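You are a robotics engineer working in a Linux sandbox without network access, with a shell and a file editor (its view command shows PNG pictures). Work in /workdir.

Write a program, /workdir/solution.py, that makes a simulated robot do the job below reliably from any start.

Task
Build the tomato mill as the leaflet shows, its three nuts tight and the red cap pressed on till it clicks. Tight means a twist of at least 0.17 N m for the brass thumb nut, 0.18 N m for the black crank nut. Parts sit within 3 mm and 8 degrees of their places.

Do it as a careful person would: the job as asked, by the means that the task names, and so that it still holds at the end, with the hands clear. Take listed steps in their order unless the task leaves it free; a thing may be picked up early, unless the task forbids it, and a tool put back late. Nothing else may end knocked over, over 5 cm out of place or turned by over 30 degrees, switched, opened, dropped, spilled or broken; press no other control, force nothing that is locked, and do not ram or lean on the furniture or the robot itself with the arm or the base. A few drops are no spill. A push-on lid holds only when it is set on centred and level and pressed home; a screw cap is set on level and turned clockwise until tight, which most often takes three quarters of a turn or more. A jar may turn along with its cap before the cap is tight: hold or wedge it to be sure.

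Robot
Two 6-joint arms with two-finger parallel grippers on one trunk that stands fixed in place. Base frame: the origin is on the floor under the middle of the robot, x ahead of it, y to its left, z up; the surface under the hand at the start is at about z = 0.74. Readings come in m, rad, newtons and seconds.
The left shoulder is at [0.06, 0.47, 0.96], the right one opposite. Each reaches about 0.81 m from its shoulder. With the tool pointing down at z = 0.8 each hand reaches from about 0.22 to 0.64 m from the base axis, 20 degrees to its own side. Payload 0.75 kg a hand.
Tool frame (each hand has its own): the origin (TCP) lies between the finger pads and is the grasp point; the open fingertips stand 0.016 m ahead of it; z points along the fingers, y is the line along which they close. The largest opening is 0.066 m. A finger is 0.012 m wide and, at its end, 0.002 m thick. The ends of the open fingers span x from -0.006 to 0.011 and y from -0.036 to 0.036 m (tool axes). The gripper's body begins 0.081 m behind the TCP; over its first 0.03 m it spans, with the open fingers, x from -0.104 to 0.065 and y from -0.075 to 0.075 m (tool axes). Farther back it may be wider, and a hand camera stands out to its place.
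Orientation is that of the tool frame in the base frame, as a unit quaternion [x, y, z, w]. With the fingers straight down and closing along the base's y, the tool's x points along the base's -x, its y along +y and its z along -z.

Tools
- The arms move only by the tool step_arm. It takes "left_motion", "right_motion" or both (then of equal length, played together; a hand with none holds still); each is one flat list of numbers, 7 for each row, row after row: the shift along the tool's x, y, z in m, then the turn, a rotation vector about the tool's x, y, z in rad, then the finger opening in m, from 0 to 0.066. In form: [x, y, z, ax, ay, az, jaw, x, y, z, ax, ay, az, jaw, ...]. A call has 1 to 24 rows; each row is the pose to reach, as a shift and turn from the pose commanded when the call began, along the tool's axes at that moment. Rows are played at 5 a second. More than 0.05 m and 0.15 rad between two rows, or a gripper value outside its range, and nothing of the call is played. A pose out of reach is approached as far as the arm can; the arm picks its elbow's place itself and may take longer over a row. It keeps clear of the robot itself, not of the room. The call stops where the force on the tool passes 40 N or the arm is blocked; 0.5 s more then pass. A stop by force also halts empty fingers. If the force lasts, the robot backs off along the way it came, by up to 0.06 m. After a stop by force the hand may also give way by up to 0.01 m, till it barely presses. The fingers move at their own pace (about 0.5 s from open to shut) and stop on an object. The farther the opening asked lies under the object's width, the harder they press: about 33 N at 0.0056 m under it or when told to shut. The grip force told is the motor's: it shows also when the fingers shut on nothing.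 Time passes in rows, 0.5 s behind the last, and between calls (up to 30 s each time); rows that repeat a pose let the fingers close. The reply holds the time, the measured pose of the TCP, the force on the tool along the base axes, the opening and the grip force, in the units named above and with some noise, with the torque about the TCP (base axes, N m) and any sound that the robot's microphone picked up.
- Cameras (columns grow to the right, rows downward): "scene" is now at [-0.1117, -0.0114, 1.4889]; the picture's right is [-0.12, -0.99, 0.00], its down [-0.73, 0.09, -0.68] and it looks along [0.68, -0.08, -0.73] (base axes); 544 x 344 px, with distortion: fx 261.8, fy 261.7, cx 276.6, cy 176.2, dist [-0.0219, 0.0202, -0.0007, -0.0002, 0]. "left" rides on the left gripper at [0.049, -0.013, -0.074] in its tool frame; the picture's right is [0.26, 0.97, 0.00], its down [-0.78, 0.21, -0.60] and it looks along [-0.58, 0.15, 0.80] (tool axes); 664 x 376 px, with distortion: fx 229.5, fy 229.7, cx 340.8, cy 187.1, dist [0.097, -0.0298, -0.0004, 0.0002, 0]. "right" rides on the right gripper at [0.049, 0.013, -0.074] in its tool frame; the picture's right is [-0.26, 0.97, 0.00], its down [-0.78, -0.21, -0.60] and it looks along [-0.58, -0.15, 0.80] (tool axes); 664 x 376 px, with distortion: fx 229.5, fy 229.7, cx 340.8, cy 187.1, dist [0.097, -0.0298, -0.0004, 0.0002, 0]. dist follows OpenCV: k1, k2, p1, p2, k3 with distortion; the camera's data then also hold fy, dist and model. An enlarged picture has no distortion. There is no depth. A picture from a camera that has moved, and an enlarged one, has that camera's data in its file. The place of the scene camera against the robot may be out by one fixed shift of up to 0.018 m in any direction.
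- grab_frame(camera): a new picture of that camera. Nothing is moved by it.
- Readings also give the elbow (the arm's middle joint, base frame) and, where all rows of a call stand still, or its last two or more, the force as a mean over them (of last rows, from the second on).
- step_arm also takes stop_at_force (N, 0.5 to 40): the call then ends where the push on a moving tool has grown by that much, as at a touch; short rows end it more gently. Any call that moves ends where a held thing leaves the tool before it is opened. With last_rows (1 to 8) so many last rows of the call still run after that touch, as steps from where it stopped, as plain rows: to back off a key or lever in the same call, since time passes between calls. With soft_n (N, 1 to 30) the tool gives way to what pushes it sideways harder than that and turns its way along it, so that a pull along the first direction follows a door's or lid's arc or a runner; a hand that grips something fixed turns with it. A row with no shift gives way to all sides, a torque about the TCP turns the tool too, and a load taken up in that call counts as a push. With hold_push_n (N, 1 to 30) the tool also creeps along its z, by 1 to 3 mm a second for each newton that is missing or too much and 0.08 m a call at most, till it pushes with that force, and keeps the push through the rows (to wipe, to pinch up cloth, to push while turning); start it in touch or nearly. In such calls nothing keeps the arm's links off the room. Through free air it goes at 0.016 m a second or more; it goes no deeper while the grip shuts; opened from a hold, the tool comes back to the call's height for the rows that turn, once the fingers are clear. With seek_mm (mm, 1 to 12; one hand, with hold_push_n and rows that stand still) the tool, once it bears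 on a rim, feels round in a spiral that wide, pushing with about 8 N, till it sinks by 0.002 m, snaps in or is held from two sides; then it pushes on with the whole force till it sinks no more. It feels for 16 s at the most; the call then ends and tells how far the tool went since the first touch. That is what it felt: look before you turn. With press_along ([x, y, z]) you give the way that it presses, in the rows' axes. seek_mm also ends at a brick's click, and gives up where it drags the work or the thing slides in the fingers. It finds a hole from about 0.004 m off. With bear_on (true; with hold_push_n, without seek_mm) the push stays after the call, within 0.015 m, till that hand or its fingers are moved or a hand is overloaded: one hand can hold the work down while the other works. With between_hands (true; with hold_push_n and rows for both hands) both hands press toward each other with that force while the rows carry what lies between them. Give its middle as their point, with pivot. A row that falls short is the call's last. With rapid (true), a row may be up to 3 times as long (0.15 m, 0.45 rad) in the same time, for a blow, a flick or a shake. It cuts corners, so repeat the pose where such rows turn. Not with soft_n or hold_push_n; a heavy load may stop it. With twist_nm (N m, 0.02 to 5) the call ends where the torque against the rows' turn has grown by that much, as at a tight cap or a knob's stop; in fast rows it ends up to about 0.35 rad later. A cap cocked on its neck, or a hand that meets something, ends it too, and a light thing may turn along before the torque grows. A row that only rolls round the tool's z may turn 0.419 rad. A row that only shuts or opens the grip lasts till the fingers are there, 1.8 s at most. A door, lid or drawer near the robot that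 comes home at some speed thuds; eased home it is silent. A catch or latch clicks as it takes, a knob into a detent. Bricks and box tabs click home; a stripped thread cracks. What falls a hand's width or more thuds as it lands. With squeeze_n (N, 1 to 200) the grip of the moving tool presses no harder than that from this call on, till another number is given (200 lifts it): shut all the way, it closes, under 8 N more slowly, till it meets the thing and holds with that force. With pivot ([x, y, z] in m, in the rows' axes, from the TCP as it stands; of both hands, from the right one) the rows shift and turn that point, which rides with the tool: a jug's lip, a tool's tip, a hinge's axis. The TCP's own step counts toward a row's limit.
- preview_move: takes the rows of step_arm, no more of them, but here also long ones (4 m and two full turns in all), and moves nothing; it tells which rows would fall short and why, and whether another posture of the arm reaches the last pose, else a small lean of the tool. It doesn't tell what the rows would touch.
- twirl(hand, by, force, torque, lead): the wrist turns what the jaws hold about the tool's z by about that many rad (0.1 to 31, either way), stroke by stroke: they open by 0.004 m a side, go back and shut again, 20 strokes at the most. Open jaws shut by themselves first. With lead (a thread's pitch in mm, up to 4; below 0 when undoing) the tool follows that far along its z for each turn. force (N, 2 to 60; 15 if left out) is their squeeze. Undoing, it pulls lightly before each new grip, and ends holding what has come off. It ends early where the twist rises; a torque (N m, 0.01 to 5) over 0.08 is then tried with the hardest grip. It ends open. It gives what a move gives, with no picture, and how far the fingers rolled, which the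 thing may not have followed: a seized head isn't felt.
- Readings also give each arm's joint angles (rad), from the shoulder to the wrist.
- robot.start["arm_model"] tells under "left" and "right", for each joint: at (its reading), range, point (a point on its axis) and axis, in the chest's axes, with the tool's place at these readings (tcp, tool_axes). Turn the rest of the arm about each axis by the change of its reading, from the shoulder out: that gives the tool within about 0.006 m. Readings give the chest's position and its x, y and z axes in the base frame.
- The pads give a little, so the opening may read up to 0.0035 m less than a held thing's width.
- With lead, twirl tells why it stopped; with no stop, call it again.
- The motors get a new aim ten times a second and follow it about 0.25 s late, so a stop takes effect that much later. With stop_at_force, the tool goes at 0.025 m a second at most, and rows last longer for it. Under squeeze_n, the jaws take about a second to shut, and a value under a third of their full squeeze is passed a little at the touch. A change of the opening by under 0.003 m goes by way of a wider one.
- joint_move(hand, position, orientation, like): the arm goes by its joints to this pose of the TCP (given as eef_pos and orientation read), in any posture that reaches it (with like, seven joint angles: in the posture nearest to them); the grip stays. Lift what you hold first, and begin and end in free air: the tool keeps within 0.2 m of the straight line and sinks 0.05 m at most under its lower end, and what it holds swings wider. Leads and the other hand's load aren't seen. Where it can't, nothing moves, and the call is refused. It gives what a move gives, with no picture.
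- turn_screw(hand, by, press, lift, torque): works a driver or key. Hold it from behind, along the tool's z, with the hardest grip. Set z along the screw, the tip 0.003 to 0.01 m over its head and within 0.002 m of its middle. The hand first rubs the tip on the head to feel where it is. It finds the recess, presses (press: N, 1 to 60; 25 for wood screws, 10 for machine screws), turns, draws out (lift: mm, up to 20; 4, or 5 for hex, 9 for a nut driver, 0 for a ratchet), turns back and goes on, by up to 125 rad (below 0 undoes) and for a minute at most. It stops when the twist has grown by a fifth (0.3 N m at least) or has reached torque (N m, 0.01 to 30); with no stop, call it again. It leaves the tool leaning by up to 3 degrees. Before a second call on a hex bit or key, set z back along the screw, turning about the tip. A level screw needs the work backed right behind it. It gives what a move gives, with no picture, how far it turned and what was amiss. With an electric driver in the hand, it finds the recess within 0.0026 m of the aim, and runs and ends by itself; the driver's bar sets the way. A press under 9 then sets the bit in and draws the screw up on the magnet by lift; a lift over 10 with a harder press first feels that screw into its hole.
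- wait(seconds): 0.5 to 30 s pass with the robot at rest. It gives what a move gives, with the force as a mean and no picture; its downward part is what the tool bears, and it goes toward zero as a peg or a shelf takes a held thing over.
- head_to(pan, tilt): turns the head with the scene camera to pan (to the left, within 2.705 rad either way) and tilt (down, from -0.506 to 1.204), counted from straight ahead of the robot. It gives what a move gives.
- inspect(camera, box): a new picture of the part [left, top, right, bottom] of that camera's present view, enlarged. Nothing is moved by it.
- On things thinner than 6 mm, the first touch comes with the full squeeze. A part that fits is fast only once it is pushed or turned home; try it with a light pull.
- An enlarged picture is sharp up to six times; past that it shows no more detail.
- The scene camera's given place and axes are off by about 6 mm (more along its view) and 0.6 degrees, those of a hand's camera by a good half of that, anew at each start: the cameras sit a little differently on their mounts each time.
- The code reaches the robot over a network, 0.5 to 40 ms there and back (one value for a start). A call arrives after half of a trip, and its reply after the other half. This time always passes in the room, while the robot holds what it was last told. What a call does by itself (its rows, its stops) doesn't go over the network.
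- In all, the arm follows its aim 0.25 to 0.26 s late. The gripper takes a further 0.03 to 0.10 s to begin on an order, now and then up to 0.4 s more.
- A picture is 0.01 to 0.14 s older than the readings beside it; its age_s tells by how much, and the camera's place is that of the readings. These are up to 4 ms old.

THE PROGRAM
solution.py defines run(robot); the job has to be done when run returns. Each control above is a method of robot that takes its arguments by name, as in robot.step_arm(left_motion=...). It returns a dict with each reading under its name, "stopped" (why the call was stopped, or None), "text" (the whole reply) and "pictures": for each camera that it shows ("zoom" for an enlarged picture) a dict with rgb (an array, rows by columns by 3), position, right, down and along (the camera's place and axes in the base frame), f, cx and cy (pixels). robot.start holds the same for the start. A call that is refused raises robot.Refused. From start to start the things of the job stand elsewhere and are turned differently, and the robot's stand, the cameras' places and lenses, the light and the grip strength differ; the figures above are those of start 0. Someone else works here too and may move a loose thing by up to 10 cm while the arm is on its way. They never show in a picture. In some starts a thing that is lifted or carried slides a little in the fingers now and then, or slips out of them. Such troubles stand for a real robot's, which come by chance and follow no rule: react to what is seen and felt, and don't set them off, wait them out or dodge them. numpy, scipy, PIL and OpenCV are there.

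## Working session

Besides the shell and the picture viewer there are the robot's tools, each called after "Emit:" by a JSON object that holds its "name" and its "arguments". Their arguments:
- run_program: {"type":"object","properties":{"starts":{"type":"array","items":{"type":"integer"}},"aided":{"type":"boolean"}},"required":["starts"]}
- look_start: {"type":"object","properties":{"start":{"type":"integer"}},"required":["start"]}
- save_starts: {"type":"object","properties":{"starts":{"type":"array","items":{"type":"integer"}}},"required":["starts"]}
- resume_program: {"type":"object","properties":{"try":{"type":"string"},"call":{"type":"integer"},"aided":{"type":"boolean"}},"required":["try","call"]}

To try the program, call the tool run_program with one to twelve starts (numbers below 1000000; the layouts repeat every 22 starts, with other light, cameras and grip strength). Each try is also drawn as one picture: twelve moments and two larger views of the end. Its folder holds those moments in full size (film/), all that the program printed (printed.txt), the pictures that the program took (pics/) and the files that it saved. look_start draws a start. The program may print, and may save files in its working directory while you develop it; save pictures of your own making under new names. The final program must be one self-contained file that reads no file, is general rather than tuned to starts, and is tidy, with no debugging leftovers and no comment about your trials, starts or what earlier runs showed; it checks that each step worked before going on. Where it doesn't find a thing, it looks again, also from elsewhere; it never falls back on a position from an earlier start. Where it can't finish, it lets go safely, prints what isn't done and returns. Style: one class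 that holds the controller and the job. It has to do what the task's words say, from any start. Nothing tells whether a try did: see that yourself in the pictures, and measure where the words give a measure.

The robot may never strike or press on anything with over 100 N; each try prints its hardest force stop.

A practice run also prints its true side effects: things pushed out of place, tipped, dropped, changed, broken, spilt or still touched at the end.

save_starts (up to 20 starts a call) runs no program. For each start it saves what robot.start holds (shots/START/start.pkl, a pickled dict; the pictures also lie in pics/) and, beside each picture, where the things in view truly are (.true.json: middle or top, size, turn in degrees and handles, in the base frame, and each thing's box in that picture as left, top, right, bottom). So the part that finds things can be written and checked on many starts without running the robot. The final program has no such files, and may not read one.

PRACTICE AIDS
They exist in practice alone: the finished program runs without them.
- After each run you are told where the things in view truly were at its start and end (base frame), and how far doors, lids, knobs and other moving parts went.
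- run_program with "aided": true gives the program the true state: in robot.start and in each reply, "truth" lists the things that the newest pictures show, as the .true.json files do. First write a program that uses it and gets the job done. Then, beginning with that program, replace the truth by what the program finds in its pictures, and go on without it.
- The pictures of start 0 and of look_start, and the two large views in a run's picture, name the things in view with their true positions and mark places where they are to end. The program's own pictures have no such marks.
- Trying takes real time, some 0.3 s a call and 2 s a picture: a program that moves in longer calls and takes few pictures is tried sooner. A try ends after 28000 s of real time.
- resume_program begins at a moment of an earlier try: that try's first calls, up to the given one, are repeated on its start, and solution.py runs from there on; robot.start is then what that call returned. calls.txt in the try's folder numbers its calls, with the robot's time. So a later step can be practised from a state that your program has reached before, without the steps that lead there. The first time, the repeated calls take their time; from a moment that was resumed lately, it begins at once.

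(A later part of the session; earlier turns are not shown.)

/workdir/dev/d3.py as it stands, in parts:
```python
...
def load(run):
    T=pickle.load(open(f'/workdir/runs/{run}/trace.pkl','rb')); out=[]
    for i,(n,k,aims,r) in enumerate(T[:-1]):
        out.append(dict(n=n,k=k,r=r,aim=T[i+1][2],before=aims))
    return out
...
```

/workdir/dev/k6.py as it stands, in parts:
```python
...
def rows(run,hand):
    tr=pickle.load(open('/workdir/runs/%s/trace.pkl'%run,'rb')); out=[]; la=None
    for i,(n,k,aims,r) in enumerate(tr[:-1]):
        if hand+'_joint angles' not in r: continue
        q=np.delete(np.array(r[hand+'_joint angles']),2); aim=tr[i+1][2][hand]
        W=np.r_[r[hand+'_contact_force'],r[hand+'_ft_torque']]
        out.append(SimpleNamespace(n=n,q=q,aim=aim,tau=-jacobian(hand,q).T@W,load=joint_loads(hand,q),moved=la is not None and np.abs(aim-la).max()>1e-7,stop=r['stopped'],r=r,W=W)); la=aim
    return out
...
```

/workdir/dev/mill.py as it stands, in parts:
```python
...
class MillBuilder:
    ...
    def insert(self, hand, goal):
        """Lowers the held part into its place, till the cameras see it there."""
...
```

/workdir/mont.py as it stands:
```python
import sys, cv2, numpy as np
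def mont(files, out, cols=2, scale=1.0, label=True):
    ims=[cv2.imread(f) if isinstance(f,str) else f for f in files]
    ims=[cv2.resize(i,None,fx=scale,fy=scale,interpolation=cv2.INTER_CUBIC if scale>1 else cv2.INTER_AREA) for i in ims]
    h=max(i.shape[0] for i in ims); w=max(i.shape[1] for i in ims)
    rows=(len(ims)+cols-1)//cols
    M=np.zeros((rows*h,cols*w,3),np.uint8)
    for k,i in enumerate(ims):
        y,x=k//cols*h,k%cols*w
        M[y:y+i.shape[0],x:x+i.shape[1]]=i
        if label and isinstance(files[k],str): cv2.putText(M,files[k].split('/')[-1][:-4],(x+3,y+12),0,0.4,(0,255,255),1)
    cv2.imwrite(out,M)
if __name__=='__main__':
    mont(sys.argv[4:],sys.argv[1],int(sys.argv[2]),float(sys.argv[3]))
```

Emit:
{"name": "run_program", "arguments": {"starts": [12,16,5,18]}}

```text
start 12: the program ran to its end; ended at 415 s after 318 calls; force stops 0; side effects: none; picture: runs/024_start12/film.png
truly, at the start (base frame, m): tomato mill stand middle [0.418, -0.058, 0.819], turned -84.0 degrees; sauce bowl middle [0.281, 0.147, 0.766], turned 175.0 degrees; mill hopper middle [0.38, -0.505, 0.773], turned -14.0 degrees; sieve disc middle [0.369, 0.3, 0.75], turned 88.0 degrees; mill rotor middle [0.488, 0.248, 0.786], turned -171.0 degrees; mill bridge middle [0.239, -0.054, 0.745], turned -97.0 degrees; mill crank middle [0.478, -0.263, 0.767], turned -170.0 degrees; wooden grip middle [0.579, -0.21, 0.758], turned 156.0 degrees; brass thumb nut middle [0.275, 0.309, 0.746], turned 119.0 degrees; brass thumb nut middle [0.538, -0.092, 0.746], turned 76.0 degrees; black crank nut middle [0.301, -0.145, 0.747], turned -113.0 degrees; red grip cap middle [0.491, -0.321, 0.747], turned -158.0 degrees
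truly, at the end (base frame, m): tomato mill stand middle [0.418, -0.058, 0.819], turned -84.0 degrees; sauce bowl middle [0.281, 0.147, 0.766], turned 175.0 degrees; mill hopper middle [0.38, -0.505, 0.773], turned -14.0 degrees; sieve disc middle [0.369, 0.3, 0.75], turned 88.0 degrees; mill rotor middle [0.488, 0.248, 0.786], turned -171.0 degrees; mill bridge middle [0.239, -0.054, 0.745], turned -97.0 degrees; mill crank middle [0.476, -0.265, 0.767], turned -170.0 degrees; wooden grip middle [0.446, -0.27, 0.767], turned 147.0 degrees; brass thumb nut middle [0.275, 0.309, 0.746], turned 119.0 degrees; brass thumb nut middle [0.538, -0.092, 0.746], turned 76.0 degrees; black crank nut middle [0.301, -0.145, 0.747], turned -113.0 degrees; red grip cap middle [0.488, -0.32, 0.747], turned -163.0 degrees; tomato mill leaflet middle [0.75, -0.042, 0.873], turned -85.0 degrees
clock: 0.8
left_eef_pos: [0.2646, 0.119, 1.0737]
left_orientation: [0.001, 1.0, 0.013, -0.008]
left_contact_force: [0.7, -0.7, 1.6]
left_ft_torque: [0.02, 0.03, 0.03]
left_opening: 0.066
left_grip_force: 0.0
left_joint angles: [1.042, 0.185, 0.0, 1.286, 0.0, 1.7, 1.038]
left_elbow: [0.1169, 0.372, 1.2439]
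right_eef_pos: [0.3131, -0.1637, 1.062]
right_orientation: [-0.002, 1.0, -0.008, -0.006]
right_contact_force: [-0.7, -0.6, -0.9]
right_ft_torque: [0.02, -0.03, 0.0]
right_opening: 0.066
right_grip_force: 0.2
right_joint angles: [0.88, 0.143, 0.0, 1.384, 0.0, 1.635, 0.876]
right_elbow: [0.1248, -0.392, 1.248]
chest position: [-0.0001, -0.0001, 0.96]
chest axes: [[1.0, 0.0, 0.0], [0.0, 1.0, 0.0], [0.0, 0.0, 1.0]]
head pan, tilt: [-0.075, 0.915]
clock: 94.4
left_eef_pos: [0.4172, 0.2866, 1.0128]
left_orientation: [0.699, 0.714, -0.031, 0.021]
left_contact_force: [-0.3, -0.4, -3.4]
left_ft_torque: [0.0, -0.03, 0.08]
left_opening: 0.066
left_grip_force: 0.1
left_joint angles: [0.438, 0.138, 0.0, 1.557, 0.073, 1.429, -1.122]
left_elbow: [0.1508, 0.428, 1.2489]
right_eef_pos: [0.3141, -0.1637, 1.059]
right_orientation: [-0.002, 1.0, -0.012, -0.007]
right_contact_force: [0.0, 0.9, 1.1]
right_ft_torque: [0.01, 0.0, 0.01]
right_opening: 0.066
right_grip_force: 0.0
right_joint angles: [0.88, 0.15, 0.0, 1.384, -0.003, 1.635, 0.876]
right_elbow: [0.1259, -0.39, 1.2481]
chest position: [-0.0001, -0.0001, 0.96]
chest axes: [[1.0, 0.0, 0.0], [0.0, 1.0, 0.0], [0.0, 0.0, 1.0]]
head pan, tilt: [-0.075, 0.915]
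Trouble('the cap does not click')

start 16: the program ran to its end; ended at 407 s after 312 calls; force stops 1, the hardest at 43 N; side effects: mill grip cap is still touched; picture: runs/024_start16/film.png
truly, at the start (base frame, m): tomato mill stand middle [0.392, 0.028, 0.819], turned -89.0 degrees; sauce bowl middle [0.284, 0.292, 0.766], turned 91.0 degrees; mill hopper middle [0.302, -0.27, 0.773], turned -86.0 degrees; sieve disc middle [0.49, 0.418, 0.75], turned 92.0 degrees; mill rotor middle [0.488, 0.26, 0.786], turned -59.0 degrees; mill bridge middle [0.24, 0.101, 0.745], turned -101.0 degrees; mill crank middle [0.475, -0.398, 0.767], turned -100.0 degrees; wooden grip middle [0.5, -0.119, 0.758], turned -24.0 degrees; brass thumb nut middle [0.345, 0.385, 0.746], turned -74.0 degrees; brass thumb nut middle [0.586, 0.102, 0.746], turned 120.0 degrees; black crank nut middle [0.558, -0.046, 0.747], turned -136.0 degrees; red grip cap middle [0.43, -0.205, 0.747], turned 107.0 degrees; tomato mill leaflet middle [0.726, 0.024, 0.873], turned -91.0 degrees
truly, at the end (base frame, m): tomato mill stand middle [0.392, 0.028, 0.819], turned -89.0 degrees; sauce bowl middle [0.284, 0.292, 0.766], turned 91.0 degrees; mill hopper middle [0.302, -0.27, 0.773], turned -86.0 degrees; sieve disc middle [0.49, 0.418, 0.75], turned 92.0 degrees; mill rotor middle [0.488, 0.26, 0.786], turned -59.0 degrees; mill bridge middle [0.24, 0.101, 0.745], turned -101.0 degrees; mill crank middle [0.444, -0.169, 0.767], turned -98.0 degrees; wooden grip middle [0.441, -0.198, 0.767], turned -51.0 degrees; brass thumb nut middle [0.345, 0.385, 0.746], turned -74.0 degrees; brass thumb nut middle [0.586, 0.102, 0.746], turned 120.0 degrees; black crank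 nut middle [0.558, -0.046, 0.747], turned -136.0 degrees; red grip cap middle [0.44, -0.198, 0.794], turned 111.0 degrees; tomato mill leaflet middle [0.726, 0.024, 0.873], turned -91.0 degrees
clock: 0.8
left_eef_pos: [0.3883, 0.2348, 0.9879]
left_orientation: [0.002, 1.0, 0.008, -0.011]
left_contact_force: [-0.3, 0.4, 2.0]
left_ft_torque: [-0.01, 0.02, 0.01]
left_opening: 0.0659
left_grip_force: 0.0
left_joint angles: [0.621, 0.188, 0.0, 1.569, 0.002, 1.412, 0.618]
left_elbow: [0.153, 0.4031, 1.244]
right_eef_pos: [0.3277, -0.1302, 0.9847]
right_orientation: [-0.002, 1.0, -0.007, -0.005]
right_contact_force: [0.5, 1.9, -1.0]
right_ft_torque: [-0.03, -0.01, -0.02]
right_opening: 0.0659
right_grip_force: 0.1
right_joint angles: [0.904, 0.279, 0.0, 1.45, 0.0, 1.429, 0.901]
right_elbow: [0.1471, -0.3598, 1.2318]
chest position: [0.0, -0.0001, 0.9599]
chest axes: [[1.0, 0.0, 0.0], [0.0, 1.0, 0.0], [0.0, 0.0, 1.0]]
head pan, tilt: [0.141, 1.105]
clock: 93.2
left_eef_pos: [0.422, 0.289, 1.0116]
left_orientation: [0.697, 0.716, -0.032, 0.029]
left_contact_force: [0.8, -1.9, -1.2]
left_ft_torque: [0.02, 0.03, 0.07]
left_opening: 0.0659
left_grip_force: 0.1
left_joint angles: [0.424, 0.138, 0.0, 1.56, 0.08, 1.41, -1.133]
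left_elbow: [0.152, 0.429, 1.249]
right_eef_pos: [0.3273, -0.1309, 0.9812]
right_orientation: [-0.001, 1.0, -0.011, -0.009]
right_contact_force: [1.1, 0.2, 2.5]
right_ft_torque: [-0.03, 0.03, 0.01]
right_opening: 0.0659
right_grip_force: 0.1
right_joint angles: [0.902, 0.284, 0.0, 1.456, 0.0, 1.429, 0.899]
right_elbow: [0.1479, -0.3592, 1.2309]
chest position: [0.0, -0.0001, 0.9599]
chest axes: [[1.0, 0.0, 0.0], [0.0, 1.0, 0.0], [0.0, 0.0, 1.0]]
head pan, tilt: [0.141, 1.105]
Trouble('the cap does not click')
Trouble('the right arm was stopped: stopped in row 8 (right hand): the force on the tool passed its limit at 43 N (the readings are from after the stop); the commanded pose is now the measured one')

start 5: the program ran to its end; ended at 336 s after 248 calls; force stops 0; side effects: none; picture: runs/024_start5/film.png
truly, at the start (base frame, m): tomato mill stand middle [0.468, 0.038, 0.819], turned 89.0 degrees; sauce bowl middle [0.381, 0.278, 0.766], turned 117.0 degrees; mill hopper middle [0.348, -0.214, 0.773], turned 85.0 degrees; sieve disc middle [0.476, 0.492, 0.75], turned 41.0 degrees; mill rotor middle [0.563, 0.304, 0.786], turned -8.0 degrees; mill bridge middle [0.312, 0.018, 0.745], turned -63.0 degrees; mill crank middle [0.49, -0.335, 0.767], turned 36.0 degrees; wooden grip middle [0.571, -0.172, 0.758], turned 29.0 degrees; brass thumb nut middle [0.369, 0.44, 0.746], turned 53.0 degrees; brass thumb nut middle [0.68, -0.264, 0.746], turned -131.0 degrees; black crank nut middle [0.513, -0.163, 0.747], turned 114.0 degrees; red grip cap middle [0.599, -0.062, 0.747], turned -156.0 degrees
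truly, at the end (base frame, m): tomato mill stand middle [0.468, 0.038, 0.819], turned 89.0 degrees; sauce bowl middle [0.381, 0.278, 0.766], turned 117.0 degrees; mill hopper middle [0.348, -0.214, 0.773], turned 85.0 degrees; sieve disc middle [0.476, 0.492, 0.75], turned 41.0 degrees; mill rotor middle [0.563, 0.304, 0.786], turned -8.0 degrees; mill bridge middle [0.312, 0.018, 0.745], turned -63.0 degrees; mill crank middle [0.491, -0.334, 0.767], turned 36.0 degrees; wooden grip middle [0.514, -0.317, 0.767], turned 15.0 degrees; brass thumb nut middle [0.369, 0.44, 0.746], turned 53.0 degrees; brass thumb nut middle [0.68, -0.264, 0.746], turned -131.0 degrees; black crank nut middle [0.513, -0.163, 0.747], turned 114.0 degrees; red grip cap middle [0.599, -0.062, 0.747], turned -156.0 degrees; tomato mill leaflet middle [0.804, 0.119, 0.873], turned -80.0 degrees
clock: 0.8
left_eef_pos: [0.3145, 0.164, 1.0497]
left_orientation: [0.001, 1.0, 0.011, -0.009]
left_contact_force: [-0.5, -1.2, 1.8]
left_ft_torque: [-0.02, 0.0, -0.03]
left_opening: 0.066
left_grip_force: 0.1
left_joint angles: [0.878, 0.15, 0.0, 1.414, 0.0, 1.606, 0.874]
left_elbow: [0.1259, 0.3901, 1.2481]
right_eef_pos: [0.3309, -0.1206, 0.9956]
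right_orientation: [-0.003, 1.0, -0.009, -0.006]
right_contact_force: [1.4, 0.7, 1.5]
right_ft_torque: [-0.01, 0.08, 0.02]
right_opening: 0.066
right_grip_force: 0.0
right_joint angles: [0.911, 0.311, 0.0, 1.368, 0.0, 1.485, 0.906]
right_elbow: [0.1511, -0.353, 1.2281]
chest position: [0.0001, -0.0, 0.9601]
chest axes: [[1.0, 0.0, 0.0], [0.0, 1.0, 0.0], [0.0, 0.0, 1.0]]
head pan, tilt: [0.061, 0.977]
clock: 92.7
left_eef_pos: [0.4207, 0.2861, 1.012]
left_orientation: [0.701, 0.713, -0.031, 0.021]
left_contact_force: [-0.5, -1.5, -3.1]
left_ft_torque: [0.01, -0.11, 0.07]
left_opening: 0.066
left_grip_force: 0.0
left_joint angles: [0.436, 0.147, 0.0, 1.546, 0.073, 1.428, -1.127]
left_elbow: [0.1529, 0.4271, 1.248]
right_eef_pos: [0.3303, -0.1209, 0.9911]
right_orientation: [-0.003, 1.0, -0.013, -0.01]
right_contact_force: [-0.1, -0.1, -1.1]
right_ft_torque: [0.04, 0.02, 0.0]
right_opening: 0.066
right_grip_force: 0.1
right_joint angles: [0.911, 0.318, 0.0, 1.372, 0.0, 1.487, 0.906]
right_elbow: [0.1519, -0.351, 1.2262]
chest position: [0.0001, -0.0, 0.9601]
chest axes: [[1.0, 0.0, 0.0], [0.0, 1.0, 0.0], [0.0, 0.0, 1.0]]
head pan, tilt: [0.061, 0.977]
Astray('the cap is not where it was')

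start 18: the program ran to its end; ended at 316 s after 211 calls; force stops 0; side effects: none; picture: runs/024_start18/film.png
truly, at the start (base frame, m): tomato mill stand middle [0.398, 0.05, 0.819], turned -90.0 degrees; sauce bowl middle [0.282, 0.274, 0.766], turned -172.0 degrees; mill hopper middle [0.328, -0.292, 0.773], turned 112.0 degrees; sieve disc middle [0.301, 0.473, 0.75], turned -121.0 degrees; mill rotor middle [0.463, 0.291, 0.786], turned -88.0 degrees; mill bridge middle [0.26, 0.035, 0.745], turned -100.0 degrees; mill crank middle [0.572, -0.313, 0.767], turned -70.0 degrees; wooden grip middle [0.499, 0.045, 0.758], turned 159.0 degrees; brass thumb nut middle [0.549, 0.252, 0.746], turned 0.0 degrees; brass thumb nut middle [0.492, -0.337, 0.746], turned -158.0 degrees; black crank nut middle [0.532, -0.034, 0.747], turned -3.0 degrees; red grip cap middle [0.513, -0.149, 0.747], turned 146.0 degrees; tomato mill leaflet middle [0.713, -0.067, 0.873], turned -92.0 degrees
truly, at the end (base frame, m): tomato mill stand middle [0.398, 0.05, 0.819], turned -90.0 degrees; sauce bowl middle [0.282, 0.274, 0.766], turned -172.0 degrees; mill hopper middle [0.328, -0.292, 0.773], turned 112.0 degrees; sieve disc middle [0.301, 0.473, 0.75], turned -121.0 degrees; mill rotor middle [0.463, 0.291, 0.786], turned -88.0 degrees; mill bridge middle [0.26, 0.035, 0.745], turned -100.0 degrees; mill crank middle [0.572, -0.313, 0.767], turned -70.0 degrees; wooden grip middle [0.5, 0.008, 0.758], turned 160.0 degrees; brass thumb nut middle [0.549, 0.252, 0.746], turned 0.0 degrees; brass thumb nut middle [0.492, -0.337, 0.746], turned -158.0 degrees; black crank nut middle [0.532, -0.034, 0.747], turned -3.0 degrees; red grip cap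 middle [0.513, -0.149, 0.747], turned 146.0 degrees; tomato mill leaflet middle [0.713, -0.067, 0.873], turned -92.0 degrees
clock: 0.8
left_eef_pos: [0.3229, 0.1449, 1.0396]
left_orientation: [0.002, 1.0, 0.012, -0.009]
left_contact_force: [0.3, -0.7, 2.6]
left_ft_torque: [-0.01, 0.03, 0.05]
left_opening: 0.0661
left_grip_force: 0.1
left_joint angles: [0.892, 0.222, 0.0, 1.349, 0.0, 1.6, 0.887]
left_elbow: [0.1381, 0.3729, 1.2388]
right_eef_pos: [0.3622, -0.2077, 1.0183]
right_orientation: [-0.003, 1.0, -0.006, -0.008]
right_contact_force: [-0.8, -1.1, -1.2]
right_ft_torque: [0.06, -0.03, 0.0]
right_opening: 0.0661
right_grip_force: 0.0
right_joint angles: [0.716, 0.157, 0.0, 1.51, 0.002, 1.496, 0.709]
right_elbow: [0.1399, -0.401, 1.2469]
chest position: [-0.0001, 0.0, 0.96]
chest axes: [[1.0, 0.0, 0.0], [0.0, 1.0, 0.0], [0.0, 0.0, 1.0]]
head pan, tilt: [0.23, 0.932]
clock: 93.4
left_eef_pos: [0.4196, 0.2895, 1.0096]
left_orientation: [0.698, 0.716, -0.029, 0.019]
left_contact_force: [-0.6, -1.0, -2.1]
left_ft_torque: [0.03, -0.04, 0.01]
left_opening: 0.0661
left_grip_force: 0.3
left_joint angles: [0.431, 0.143, 0.0, 1.56, 0.07, 1.422, -1.126]
left_elbow: [0.152, 0.4279, 1.249]
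right_eef_pos: [0.3623, -0.2071, 1.0156]
right_orientation: [-0.003, 1.0, -0.009, -0.01]
right_contact_force: [0.5, -0.5, 1.0]
right_ft_torque: [0.03, -0.06, -0.01]
right_opening: 0.0661
right_grip_force: 0.0
right_joint angles: [0.716, 0.164, 0.0, 1.51, 0.0, 1.496, 0.71]
right_elbow: [0.1409, -0.3992, 1.246]
chest position: [-0.0001, 0.0, 0.96]
chest axes: [[1.0, 0.0, 0.0], [0.0, 1.0, 0.0], [0.0, 0.0, 1.0]]
head pan, tilt: [0.23, 0.932]
TypeError("unsupported operand type(s) for -: 'float' and 'NoneType'")
```

```bash
cd /workdir; grep SYNC runs/024_start12/log.txt | cut -c1-150; W=330 ./lg 024_start16 205 | grep -v 'see ' ; echo; W=330 ./lg 024_start12 255 | grep -v 'see '
```

```text
   1    0.8 SYNC left dq [-0.  6.  2.  1.  0. -0.] lag [ 0. -6. -2. -1. -0.  0.] t 0.8 None
   2    1.5 SYNC left dq [-0.  1. -0.  0.  0. -0.] lag [ 0. -6. -1. -1. -1.  0.] t 0.7 None
   7    8.4 SYNC left dq [  6.  -2.  -3. -13.   3.  10.] lag [  8. -19. -19.  -4.  -3.  11.] t 0.8 None
  20   26.5 SYNC left dq [-0.  0.  2.  1.  0. -4.] lag [  2. -10.  -1.   2.  -2.  -9.] t 0.7 None
  33   45.5 SYNC left dq [-0.  5. -9. -1.  2. -0.] lag [  2.  -9. -20.   6.   1.   4.] t 0.8 None
  46   61.8 SYNC left dq [ 0. -0.  1.  1. -1. -1.] lag [ 6. -7. -1. -1. -2. -1.] t 0.8 None
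  61   88.2 SYNC left dq [-0. -0.  1.  0. -0. -0.] lag [ -8. -26.  -1.  11.  -3. -19.] t 0.7 None
  66   94.4 SYNC right dq [ 0.  8.  0. -0.  1.  0.] lag [ 0. -7. -1.  2. -1.  0.] t 0.7 None
  67   95.2 SYNC right dq [-0.  0.  0.  1.  0. -0.] lag [ 1. -7. -1.  1. -2.  0.] t 0.8 None
  72  101.5 SYNC right dq [-18.  -6.   1.  16.   9. -24.] lag [-1. -7. -5. -7. -1.  7.] t 0.7 None
  85  119.1 SYNC right dq [ 1. -1.  4. -1.  0. -0.] lag [ 5. -9. -4.  4.  1. -5.] t 0.8 None
  98  136.8 SYNC right dq [ 0. -0. -1.  0.  3.  0.] lag [  8.  -4. -16.  -5.  -0.   1.] t 0.7 None
 111  155.2 SYNC right dq [-0. -0.  0. -0. -5.  0.] lag [ -3. -11.  -8.  -0.  -4.  10.] t 0.7 None
 124  173.2 SYNC right dq [-0. -1. -2. -1.  3.  1.] lag [ -2. -32. -18.  -4.  -0.   9.] t 0.8 None
 306  393.5 SYNC left dq [-0. -0. -0. -1.  1.  0.] lag [ -2. -22. -11.  -1.  -3.   4.] t 0.8 None
 318  414.9 SYNC right dq [ 0.  0. -1.  0.  2.  0.] lag [  1. -34. -12.   3.  -2.  -8.] t 0.9 None
228  sink off [-1.8 0.2 50.1] tilt 0.5 yaw -20.0 F [-1.2 -0.1 0.8] w 24.5 :: v-1.1,0.1,48.5|1 1.3,-0.0,48.4|0 -0.0,-0.1,48.2|1 v0.2,0.0,48.2|2 v-0.4,-0.1,46.8|0 v-0.9,-0.4,44.2|1 v-1.0,-0.3,42.0|1 v-1.0,-0.3,39.4|1 v0.6,-0.2,36.8|2 v1.6,-0.1,35.7|2 v-1.5,-0.5,30.9|2 v1.8,1.0,27.8|2 v1.5,0.8,25.1|1 v1.6,0.8,24.0|0 v-0.8,0.6,19.7|
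230  seen off [-0.2 0.3 0.3] tilt 0.9 yaw -20.1 F [ 0.8 -1. 7.1] w 24.5
235  SITS grip off [-0. 0.3 -0. ] tilt 0.1 yaw -20.1
235  mount cap
235  fetch cap
235  pick cap right G(tilt 0.00)
244  settle 1 [ 0.5 0.4 1.3 0.3 -0.6 0. ]
246  settle 1 [ 0.3 -0.5 0.3 0. -0.3 0. ]
249  -> T(0.2 right G(tilt 0.00))
249  approach right [0. 0. 0.]
257  seen off [ 0. 1.2 27.7] tilt 0.5 yaw 9.9 F [ 0.1 -0.5 0.4] w 16.9
257  -> .
257  insert right .
260  seen off [ 1.3 0.3 16.9] tilt 1.6 yaw 10.0 F [0.6 0.5 1.7] w 16.9
261  settle 1 [-0.2 -0.3 -0.3 0.6 0.1 -0.2]
278  sink off [ 0.2 -0.5 13.6] tilt 0.5 yaw 9.9 F [-1.6 -0.8 1.3] w 16.9 :: v-0.7,0.8,12.8|0 -1.0,0.8,12.5|1 -1.0,0.8,12.4|1 -1.3,0.7,12.3|0 -1.3,0.7,11.7|2 0.4,0.6,11.8|1 v-0.4,0.3,11.2|1 v-0.8,0.2,9.7|1 v-0.2,0.1,9.0|1 v-1.0,0.2,7.6|1 v0.4,0.3,6.7|1 v-2.5,-0.1,4.6|2 v-0.9,-0.3,1.8|1 v-0.5,-0.3,1.3|5 v0.7,-0.4,1.5|7 :: off [ 0.
280  seen off [0.3 0.4 1.2] tilt 2.2 yaw 10.1 F [-3.2 -1.5 7.1] w 16.9
280  press right
281  off [0.4 0.4 1.1] tilt 2.1 yaw 10.1 F [0.1 0.5 6.3] w 16.9
282  off [0.5 0.4 1.1] tilt 2.1 yaw 10.1 F [0.2 0.4 7.6] w 16.9
283  off [0.1 0.5 1.2] tilt 2.3 yaw 10.1 F [-1.6 -0.1 7.2] w 16.9
284  off [0.2 0.4 1.2] tilt 2.2 yaw 10.1 F [-1.2 -0.6 7.6] w 16.9
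285  off [0.4 0.4 1.1] tilt 2.2 yaw 10.1 F [-1.8 -0.6 8.6] w 16.9
286  off [0.4 0.4 1.1] tilt 2.2 yaw 10.1 F [-2.6 -0.1 9.9] w 16.9
287  off [0.7 0.3 0.9] tilt 2.2 yaw 10.1 F [-0.7 -0.4 10.6] w 16.9
288  ! heard: snap ['heard']
288  off [ 0.4 0.2 -0.2] tilt 2.3 yaw 10.2 F [-2.8 -0.1 10.9] w 16.9
289  off [ 0.4 0.2 -0.2] tilt 2.3 yaw 10.2 F [-3.2 0.4 11.8] w 16.9
290  off [ 0.4 0.2 -0.2] tilt 2.3 yaw 10.2 F [-3.2 -0.5 11.5] w 16.9
291  off [ 0.5 0.2 -0.2] tilt 2.3 yaw 10.2 F [-4.2 -1.2 11.5] w 16.9
292  off [ 0.6 0.2 -0.2] tilt 2.3 yaw 10.2 F [-3.1 -1.2 13.5] w 16.9
293  off [ 1. 0.1 -0.2] tilt 2.4 yaw 10.1 F [-5.4 -1.4 16.6] w 16.9
294  off [ 1.4 0.1 -0.5] tilt 2.4 yaw 10.1 F [-5.4 -0.4 17.3] w 16.9
295  off [ 1.6 0.1 -0.5] tilt 2.3 yaw 10.1 F [-2.8 -0.9 16.5] w 16.9
296  off [ 2. 0.1 -1.1] tilt 2.3 yaw 10.1 F [-4.8 -0.9 18.2] w 16.9
297  off [ 2. 0.2 -2.4] tilt 2.7 yaw 10.1 F [-4.7 -0.5 17.3] w 16.9
298  off [ 2.3 0.2 -2.5] tilt 2.7 yaw 10.1 F [-3.5 -0.7 17.2] w 16.9
299  off [ 2.9 -0.1 -2.5] tilt 2.6 yaw 10.1 F [-2.4 -0.5 18. ] w 16.9
300  off [ 3. 0. -3.3] tilt 2.5 yaw 10.1 F [-4.4 -0.2 19.5] w 16.7
301  off [ 3.2 0. -3.7] tilt 2.5 yaw 10.1 F [-4.7 -0.7 18. ] w 16.9
302  off [ 3.1 0.2 -4.3] tilt 2.6 yaw 10.1 F [-1.3 0.3 17.2] w 16.7
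302  -> False
302  TROUBLE Trouble the cap does not click
302  Traceback (most recent call last):
302  back_off left
305  SYNC left dq [ 0. 0. 44. 6. -25. 2.] lag [ -2. -37. -6. -3. -7. -2.] t 0.8 None
305  back_off right
309  put_down right [ 431.1 -203. 740. ] 0.0347
312  ! heard: pop / stopped in row 8 (right hand): the force on the tool passed its limit at 43 N (the readings are from after the stop); the commanded pose is now the measured one ['heard']
312  TROUBLE Trouble the right arm was stopped: stopped in row 8 (right hand): the force on the tool passed its limit at 43 N (the readings are from after the stop); the commanded pose is now the measured one
312  Traceback (most recent call last):
312  END cpu 32

260  seen off [-2.9 -1.6 25.5] tilt 1.3 yaw -10.0 F [0.2 0.2 1.3] w 16.7
260  -> .
260  insert right .
263  seen off [-1.1 -0.2 15.8] tilt 1.0 yaw -9.9 F [-3.4 -1.6 1.7] w 16.7
268  settle 5 [-0.2 0.4 -0.5 -0.1 0.3 -0.1]
285  sink off [-0.8 0.6 14.5] tilt 0.6 yaw -10.2 F [ 0.4 -0.5 0.9] w 16.7 :: v-1.6,0.5,12.6|1 1.1,1.1,11.8|1 -0.5,-0.3,11.9|1 -0.4,-0.1,10.9|1 v0.9,0.3,11.0|1 0.1,0.6,10.8|0 -1.7,-1.1,10.3|1 v0.6,0.5,8.2|2 v0.3,0.3,8.3|1 v-1.0,0.2,7.4|2 v0.4,0.1,6.8|2 v-1.7,-1.3,3.0|0 v-1.3,0.1,1.3|4 v-0.9,0.2,1.2|6 v-0.4,-0.0,1.1|7 :: off [-0.4
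287  seen off [-0.1 -0.1 0.8] tilt 1.1 yaw -10.3 F [-0.8 0.6 7.2] w 16.7
287  press right
288  off [-0.8 -0.5 1. ] tilt 1.3 yaw -10.2 F [-1.2 -0.4 4.7] w 16.7
289  off [-0.5 -0.4 0.9] tilt 1.2 yaw -10.2 F [0. 0.4 8. ] w 16.7
290  ! heard: snap ['heard']
290  off [-0.7 -0.3 -0.4] tilt 1.2 yaw -10.2 F [0.7 0.3 9.2] w 16.7
291  off [-1. -0.3 -0.3] tilt 1.2 yaw -10.2 F [ 1.7 0.7 10.6] w 16.7
292  off [-1.3 -0.5 -0.3] tilt 1.3 yaw -10.2 F [ 0.6 -0.4 12.1] w 16.7
293  off [-1.2 -0.6 -0.4] tilt 1.3 yaw -10.3 F [ 1.8 0.9 14.4] w 16.7
294  off [-1.2 -0.6 -0.5] tilt 1.3 yaw -10.2 F [ 0.8 0.9 16.7] w 16.7
295  off [-1.1 -0.6 -0.6] tilt 1.2 yaw -10.2 F [ 6. 2.3 17.9] w 16.7
296  off [-1.4 -1. -0.5] tilt 1.2 yaw -10.2 F [ 1.1 1. 19.6] w 16.7
297  off [-1.5 -1.1 -0.6] tilt 1.2 yaw -10.2 F [ 2.5 0.6 21. ] w 16.7
298  off [-1.7 -1.3 -0.7] tilt 1.2 yaw -10.2 F [ 2.1 1.3 23.5] w 16.7
299  off [-1.7 -1.4 -0.7] tilt 1.2 yaw -10.2 F [ 4.7 2.9 27. ] w 16.7
300  off [-1.8 -1.4 -0.8] tilt 1.3 yaw -10.2 F [ 3.5 1.3 28.2] w 16.7
301  off [-2.2 -1.5 -1.9] tilt 1.2 yaw -10.2 F [ 2.4 1.6 28.3] w 16.7
302  off [-2.6 -1.9 -3.4] tilt 1.4 yaw -10.1 F [ 3.3 1.7 27.5] w 17.0
303  off [-3.3 -2.4 -4.1] tilt 1.6 yaw -10.1 F [ 0. 1.7 28.8] w 17.0
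303  -> False
303  TROUBLE Trouble the cap does not click
303  Traceback (most recent call last):
303  back_off left
306  SYNC left dq [-0. -0. -0. -1. 1. 0.] lag [ -2. -22. -11. -1. -3. 4.] t 0.8 None
306  back_off right
307  ! heard: pop ['heard']
310  put_down right [ 494.3 -319.3 740. ] 0.0347
318  SYNC right dq [ 0. 0. -1. 0. 2. 0.] lag [ 1. -34. -12. 3. -2. -8.] t 0.9 None
318  END cpu 32
```

```bash
cd /workdir; W=200 ./lg 024_start5 225;  tail -22 runs/024_start18/log.txt | cut -c1-200
```

```text
231  sink off [ 1.1 0.6 52.4] tilt 0.5 yaw 39.8 F [-1.7 -0.1 1. ] w 24.4 :: v-1.0,-0.2,50.4|1 v-1.5,-0.4,48.6|1 0.3,0.2,48.6|1 v1.1,0.5,48.7|0 -0.7,-0.1,47.0|0 -0.2,-0.1,46.1|2 v1.5,0.5,46.0|2 -0.4,0.
232  see r grip*0 0.92/165 -0.7 -0.2 -0.6 -0 1.2 0; crank 0.96/176 0.8 0.8 -0 0.1 0 -0.1
233  see l crank 0.90/127 -0.4 1.3 1.4 0.2 0.2 0.1; grip*1 0.95/43 0.7 0.4 -0.5 0 -2.5 -0.1
233  seen off [ 0.4 -0. 0.3] tilt 0.8 yaw 40.0 F [-1.2 -0.2 6.6] w 24.4
237  see l crank 0.90/159 ; grip 0.95/130 ; grip*0 0.95/130
238  see r crank 0.96/157 ; grip 0.98/151 -1.1 -0.1 0.9 -0.1 0.1 -0; grip*0 0.97/151 -0.7 -0.1 1 -0.1 0.1 -0
238  SITS grip off [-0.6 -0.1 0. ] tilt 0.2 yaw 39.9
238  mount cap
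238  fetch cap
238  pick cap right G(tilt 0.45)
243  TROUBLE Astray the cap is not where it was
243  see r NO cap 0.39/101 2.5 0.2 1.2 0 -0.1 0
243  Traceback (most recent call last):
243  back_off left
244  SYNC left dq [0. 0. 1. 0. 1. 0.] lag [-3. -8. -0. -1. -4. -2.] t 0.8 None
244  back_off right
248  SYNC right dq [-0. -0. 0. -0. 0. -0.] lag [ -6. -41. 2. 5. -5. -7.] t 0.7 None
248  END cpu 24
  File "/workdir/dev/wrap.py", line 117, in g
    try: r=f(s,*a,**k)
           ~^^^^^^^^^^
  File "/workdir/dev/mill.py", line 1825, in approach
    self.follow(other, self.route(other, self.choose_lookout(other, part)))
                       ~~~~~~~~~~^^^^^^^^^^^^^^^^^^^^^^^^^^^^^^^^^^^^^^^^^
  File "/workdir/dev/mill.py", line 1301, in route
    options = [[]] + [[raised(arm.q, a), raised(goal, b)] for a, b in product((0.3, 0.6, 1.0), repeat=2)]
                                         ~~~~~~^^^^^^^^^
  File "/workdir/dev/mill.py", line 1298, in raised
    return q + k * (RAISED - q) * [0, 1, 1, 1, 1, 0]
                    ~~~~~~~^~~
TypeError: unsupported operand type(s) for -: 'float' and 'NoneType'

 199  297.9 back_off left
 200  298.7 SYNC left dq [-0. -0.  0. -1. -0. -3.] lag [ -4.   0. -11.  -1.  -1.  -4.] t 0.8 None
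 200  298.7 back_off right
 202  300.5   put_down right [503.   0. 740.] 0.0421
 206  310.1     see r grip*0 0.96/193 
 210  315.5     see r grip 0.97/222 
 211  316.4 SYNC right dq [-0. -1.  1. -0.  0.  0.] lag [ -5. -42.   1.   5.  -1.  -9.] t 0.9 None
 211  316.4 END cpu 23
```

```bash
cd /workdir; cat > dev/k8.py <<'E'
import sys; sys.path.insert(0,'/workdir/dev')
from k6 import *
D=[]
for run in ('024_start12','024_start16','024_start5','024_start18'):
    for hand in SIDE:
        R=rows(run,hand); lo=7 if hand=='left' else 72
        for a,b in zip(R,R[1:]):
            if b.moved and lo<b.n<175: D.append((run+hand[0],b.q,b.q-a.q,b.aim-b.q,b.load))
g=np.array([d[0] for d in D]); q,dq,lag,load=(np.array([d[i] for d in D]) for i in range(1,5))
for j in range(6):
    way=np.sign(dq[:,j]); big=np.abs(dq).max(1)>0.1
    for name,ok in (('small',(np.abs(dq[:,j])>0.003)&~big),('big',(np.abs(dq[:,j])>0.03)&big)):
        A=np.c_[load[:,j],np.ones(len(q)),way,way*np.abs(load[:,j])]
        if j in(0,5): A[:,0]=0;A[:,3]=0
        c=np.linalg.lstsq(A[ok],lag[ok,j],rcond=None)[0]
        res=[]; cs=[]
        for G in sorted(set(g)):
            m=ok&(g==G); cc=np.linalg.lstsq(A[m][:,:3],lag[m,j],rcond=None)[0]; res+=list(lag[m,j]-A[m][:,:3]@cc); cs.append(cc*1000)
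        print(j,name,ok.sum(),(c*1000).round(2),'rms %.1f'%(np.std(lag[ok,j]-A[ok]@c)*1000),'own rms %.1f'%(np.std(res)*1000),'mean',np.mean(cs,0).round(1),'sd',np.std(cs,0).round(1),'load',load[:,j].min().round(1),load[:,j].max().round(1))
E
python dev/k8.py; python mont.py v/a.jpg 2 0.7 runs/024_start5/ov/024[23]* runs/024_start16/ov/0279* runs/024_start16/ov/0280* runs/024_start12/ov/0287*
```

```text
0 small 339 [0.   0.01 4.54 0.  ] rms 3.4 own rms 3.1 mean [0.  0.1 4.5] sd [0.  0.8 0.9] load 0.0 0.0
0 big 169 [ 0.   -0.27  3.93  0.  ] rms 4.1 own rms 4.0 mean [ 0.  -0.3  3.9] sd [0.  0.9 0.7] load 0.0 0.0
1 small 327 [-2.71 -0.71  3.32  1.19] rms 3.5 own rms 4.0 mean [-2.5 -1.1  8.1] sd [0.7 2.4 0.5] load -0.0 8.1
1 big 170 [-2.22 -2.99  2.87  1.28] rms 4.0 own rms 4.0 mean [-3.1  3.3 10.4] sd [0.5 2.3 1. ] load -0.0 8.1
2 small 331 [  0.86 -13.39  -9.7    4.72] rms 5.1 own rms 4.8 mean [-1.7 -4.2  6.8] sd [ 7.6 27.3  1. ] load 3.1 3.8
2 big 180 [  5.74 -31.12   7.28   0.44] rms 6.5 own rms 6.1 mean [  5.1 -28.9   9.1] sd [11.4 40.8  1.4] load 3.1 3.8
3 small 337 [-14.55   0.19   1.71  -1.12] rms 4.1 own rms 3.9 mean [-15.2   0.2   1.6] sd [3.4 0.9 0.8] load -0.3 0.2
3 big 167 [-17.33   0.35   1.12   3.53] rms 4.3 own rms 4.1 mean [-18.7   0.4   1.4] sd [5.7 0.9 0.8] load -0.3 0.2
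4 small 338 [-10.51   0.3    1.46   1.26] rms 4.1 own rms 3.9 mean [-10.5   0.3   1.7] sd [5.1 1.5 0.7] load -0.1 0.5
4 big 184 [-14.43   1.15   0.83   3.37] rms 4.7 own rms 4.5 mean [-15.1   1.    1.6] sd [6.7 1.5 0.7] load -0.1 0.5
5 small 331 [0.   0.94 3.54 0.  ] rms 5.5 own rms 5.3 mean [0.  0.9 3.5] sd [0.  1.1 0.9] load -0.1 0.0
5 big 184 [0.   0.93 5.64 0.  ] rms 6.5 own rms 6.4 mean [0.  0.9 5.7] sd [0.  0.8 0.9] load -0.1 0.0
```

View /workdir/v/a.jpg

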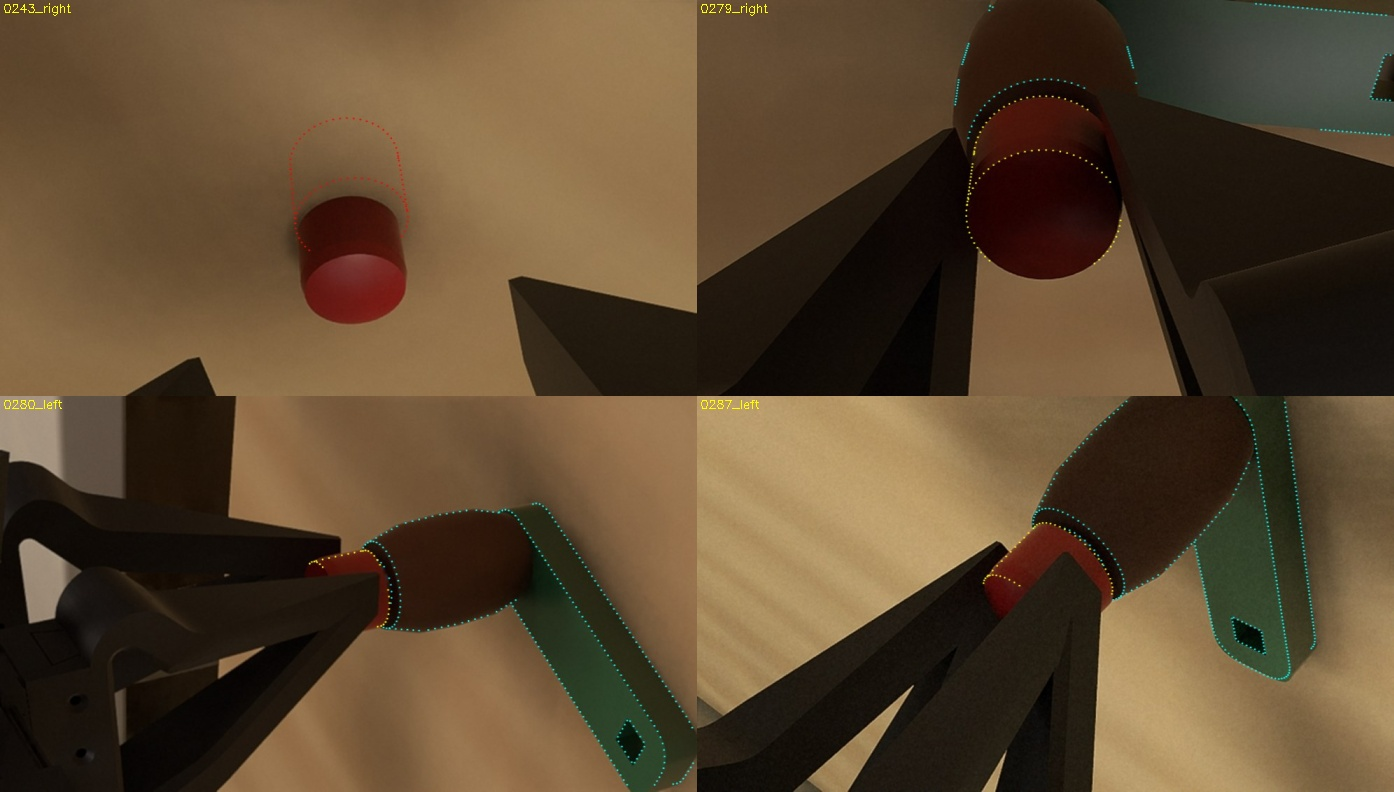

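```bash
cd /workdir; cat > dev/k9.py <<'E'
import sys; sys.path.insert(0,'/workdir/dev')
from k6 import *
run,hand,lo,hi=sys.argv[1],sys.argv[2],int(sys.argv[3]),int(sys.argv[4])
R=rows(run,hand)
for a,b in zip(R,R[1:]):
    if lo<=b.n<=hi:
        dq=b.q-a.q; way=np.sign(dq)*(np.abs(dq)>0.0015)
        sag=np.array([0,-2.7,-3.0,-14,-11,0])*1e-3*b.load
        print(b.n,'S' if not b.moved else ' ','dq',(dq*1000).round().astype(int),'lag-sag',((b.aim-b.q-sag)*1000).round().astype(int),'q',b.q.round(2) if np.abs(dq).max()>0.1 else '')
E
python dev/k9.py 024_start12 right 67 112 | column -t | cut -c1-190 | sed -E 's/ +/ /g'; grep SYNC runs/024_start{5,16,18}/log.txt | awk '$1~/:/ && ($2==7 || $2==72)' | cut -c1-140
```

```text
runs/024_start5/log.txt:   7    7.8 SYNC left dq [ 1. -0. -0. -2. -0.  0.] lag [  3. -16. -17.  20.  -9. -16.] t 0.7 None
runs/024_start5/log.txt:  72  100.3 SYNC right dq [ 3. -0.  0.  0.  0.  1.] lag [ 5. -3. -5.  1.  0. -1.] t 0.7 None
runs/024_start16/log.txt:   7    7.8 SYNC left dq [  2.  -1.  -0. -10.  -3.   8.] lag [  5. -16. -13.  -4.  -8.   6.] t 0.7 None
runs/024_start16/log.txt:  72  100.6 SYNC right dq [ 0. -1.  8.  1. -5. -2.] lag [ 2. -4. -3.  4. -7. -7.] t 0.7 None
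runs/024_start18/log.txt:   7    8.2 SYNC left dq [-0. -0. -0.  2. -2.  1.] lag [ -1. -13. -21.  25.  -7. -23.] t 0.8 None
runs/024_start18/log.txt:  72  100.2 SYNC right dq [ 1. -1.  2. -0. -0.  0.] lag [ 2. -5. -2.  5. -6. -6.] t 0.7 Nonebash: column: command not found
Exception ignored on flushing sys.stdout:
BrokenPipeError: [Errno 32] Broken pipe
```

```bash
cd /workdir; python dev/k9.py 024_start12 right 67 100 | sed -E 's/ +/ /g'; python dev/k9.py 024_start18 left 2 22 | sed -E 's/ +/ /g'
```

```text
67 S dq [0 0 0 0 0 0] lag-sag [ 1 8 10 2 -1 0] q 
68 dq [-1021 -951 1122 129 -795 -866] lag-sag [-26 -10 1 17 13 -27] q [-0.14 -0.8 2.51 0.13 0.84 0.01]
69 dq [ 21 -11 7 -13 -11 20] lag-sag [ 4 -11 6 -5 4 4] q 
70 dq [-18 23 9 -17 -9 24] lag-sag [-14 0 7 -1 1 -4] q 
71 dq [ 37 -10 10 12 6 -9] lag-sag [-20 -13 7 8 12 -18] q 
72 S dq [-19 -6 0 16 8 -24] lag-sag [-1 -7 7 -9 4 6] q 
73 dq [ 649 1367 -1501 -307 779 -1255] lag-sag [-1 8 -3 -1 -3 -5] q [ 0.53 0.56 1.03 -0.18 1.61 -1.23]
74 dq [ 2 12 -15 -16 17 12] lag-sag [ 5 7 0 0 -2 4] q 
75 dq [-23 16 -19 17 -7 9] lag-sag [-5 4 5 3 -5 7] q 
76 dq [ 10 5 -4 16 5 -16] lag-sag [ 2 13 -7 3 9 -9] q 
77 dq [ 236 -941 1318 -82 -867 477] lag-sag [18 -7 3 -8 6 24] q [ 0.75 -0.35 2.31 -0.25 0.76 -0.75]
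78 dq [ 3 -15 16 -12 5 14] lag-sag [15 -5 0 -3 12 7] q 
79 dq [ 11 12 -6 19 -12 -23] lag-sag [10 4 -8 -1 4 0] q 
80 dq [-7 -9 4 7 -7 -7] lag-sag [-13 -10 11 10 -2 -14] q 
81 dq [ -11 658 -850 211 527 442] lag-sag [-2 15 -9 4 1 8] q [ 0.75 0.3 1.48 -0.02 1.27 -0.33]
82 dq [ 13 11 -16 -15 23 -20] lag-sag [ 8 11 -2 -1 -6 -2] q 
83 dq [ 12 12 11 -11 -11 -19] lag-sag [ 8 11 7 -5 -1 0] q 
84 dq [ 14 14 8 12 14 -14] lag-sag [ 6 8 10 4 1 -5] q 
85 S dq [ 2 0 4 0 -1 -1] lag-sag [ 4 8 6 4 2 -4] q 
86 dq [ 38 -826 951 -544 -681 548] lag-sag [ 10 -4 16 -9 -10 18] q [ 0.83 -0.49 2.43 -0.58 0.62 0.17]
87 dq [ 7 13 -16 28 16 -32] lag-sag [ 14 5 0 -11 0 15] q 
88 dq [-19 -14 11 -2 17 -26] lag-sag [ 0 -5 11 -14 -2 13] q 
89 dq [ 14 12 12 16 -14 -16] lag-sag [ 8 5 10 -2 1 6] q 
90 dq [-649 565 -815 272 318 821] lag-sag [ 0 13 -14 -3 8 10] q [ 0.18 0.09 1.62 -0.27 0.96 0.92]
91 dq [ 15 -7 -5 -21 -18 20] lag-sag [ 7 -6 -15 3 5 4] q 
92 dq [-12 13 19 14 -17 -12] lag-sag [-2 8 2 -2 6 2] q 
93 dq [ 12 10 -7 -14 7 -5] lag-sag [ 9 11 -15 -3 9 -7] q 
94 dq [ 171 -405 462 354 80 -1271] lag-sag [ 8 -9 12 -1 -2 1] q [ 0.37 -0.3 2.09 0.07 1.01 -0.35]
95 dq [ -8 14 -15 -10 16 14] lag-sag [-5 6 -7 -6 -1 9] q 
96 dq [ 17 -10 12 -19 14 25] lag-sag [ 2 -10 8 2 0 -3] q 
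97 dq [ 9 15 -16 -11 8 -14] lag-sag [ 8 4 -6 -5 6 2] q 
98 S dq [0 0 0 0 4 0] lag-sag [ 8 4 -6 -5 2 2] q 
99 dq [ -562 -150 285 94 -56 -1566] lag-sag [ 1 -2 -2 -2 5 7] q [-0.18 -0.43 2.36 0.12 0.99 -1.89]
100 dq [-19 -14 -9 -10 -7 -21] lag-sag [ 5 -5 -12 -5 -3 11] q 
2 S dq [0 1 0 0 0 0] lag-sag [-1 9 10 0 -1 0] q 
3 dq [ -889 -499 998 -195 -1282 -1466] lag-sag [-14 5 2 19 -11 -25] q [ 0. -0.28 2.35 -0.2 0.32 -0.58]
4 dq [-15 11 -10 -21 21 38] lag-sag [ -9 17 -13 11 -6 -14] q 
5 dq [-18 -7 10 22 10 7] lag-sag [-5 -1 4 -7 1 4] q 
6 dq [ 21 -6 -13 -14 -17 -2] lag-sag [ 0 -4 -11 28 -4 -22] q 
7 S dq [ 0 0 0 2 -2 0] lag-sag [ 0 -4 -11 26 -2 -22] q 
8 dq [ 594 564 -903 368 1028 -515] lag-sag [ -3 10 -14 3 10 -5] q [ 0.58 0.29 1.43 0.16 1.36 -1.05]
9 dq [-18 2 -26 -8 -12 9] lag-sag [ -4 -18 1 -5 -6 3] q 
10 dq [ 9 19 -23 17 -14 11] lag-sag [ 3 1 3 1 -4 2] q 
11 dq [ 7 -9 0 -14 -14 6] lag-sag [ 6 -18 16 0 -3 8] q 
12 dq [ -65 -256 423 246 -578 1219] lag-sag [ -4 -10 5 6 2 3] q [0.52 0.04 1.8 0.4 0.74 0.19]
13 dq [-10 -14 14 11 9 -16] lag-sag [ -7 -9 5 7 5 -10] q 
14 dq [-11 -11 -13 14 15 10] lag-sag [ -8 -12 -4 4 0 4] q 
15 dq [-12 18 9 -13 -15 13] lag-sag [-7 3 11 0 -1 2] q 
16 dq [-188 91 -288 -303 719 1010] lag-sag [ -1 11 -14 0 2 7] q [0.3 0.13 1.53 0.11 1.47 1.21]
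17 dq [ 10 5 19 -16 7 11] lag-sag [ 5 14 0 3 8 4] q 
18 dq [-14 -16 -8 -16 -14 14] lag-sag [ -3 -7 -12 4 0 2] q 
19 dq [ 7 12 10 16 -14 -26] lag-sag [10 10 7 2 0 2] q 
20 S dq [4 0 0 0 0 0] lag-sag [ 6 10 7 2 0 2] q 
21 dq [ 579 -178 325 -302 -662 267] lag-sag [ 4 -9 11 -1 -5 6] q [ 0.88 -0.05 1.87 -0.21 0.78 1.48]
22 dq [-10 -10 14 14 14 10] lag-sag [-7 -9 6 3 1 6] q 
```

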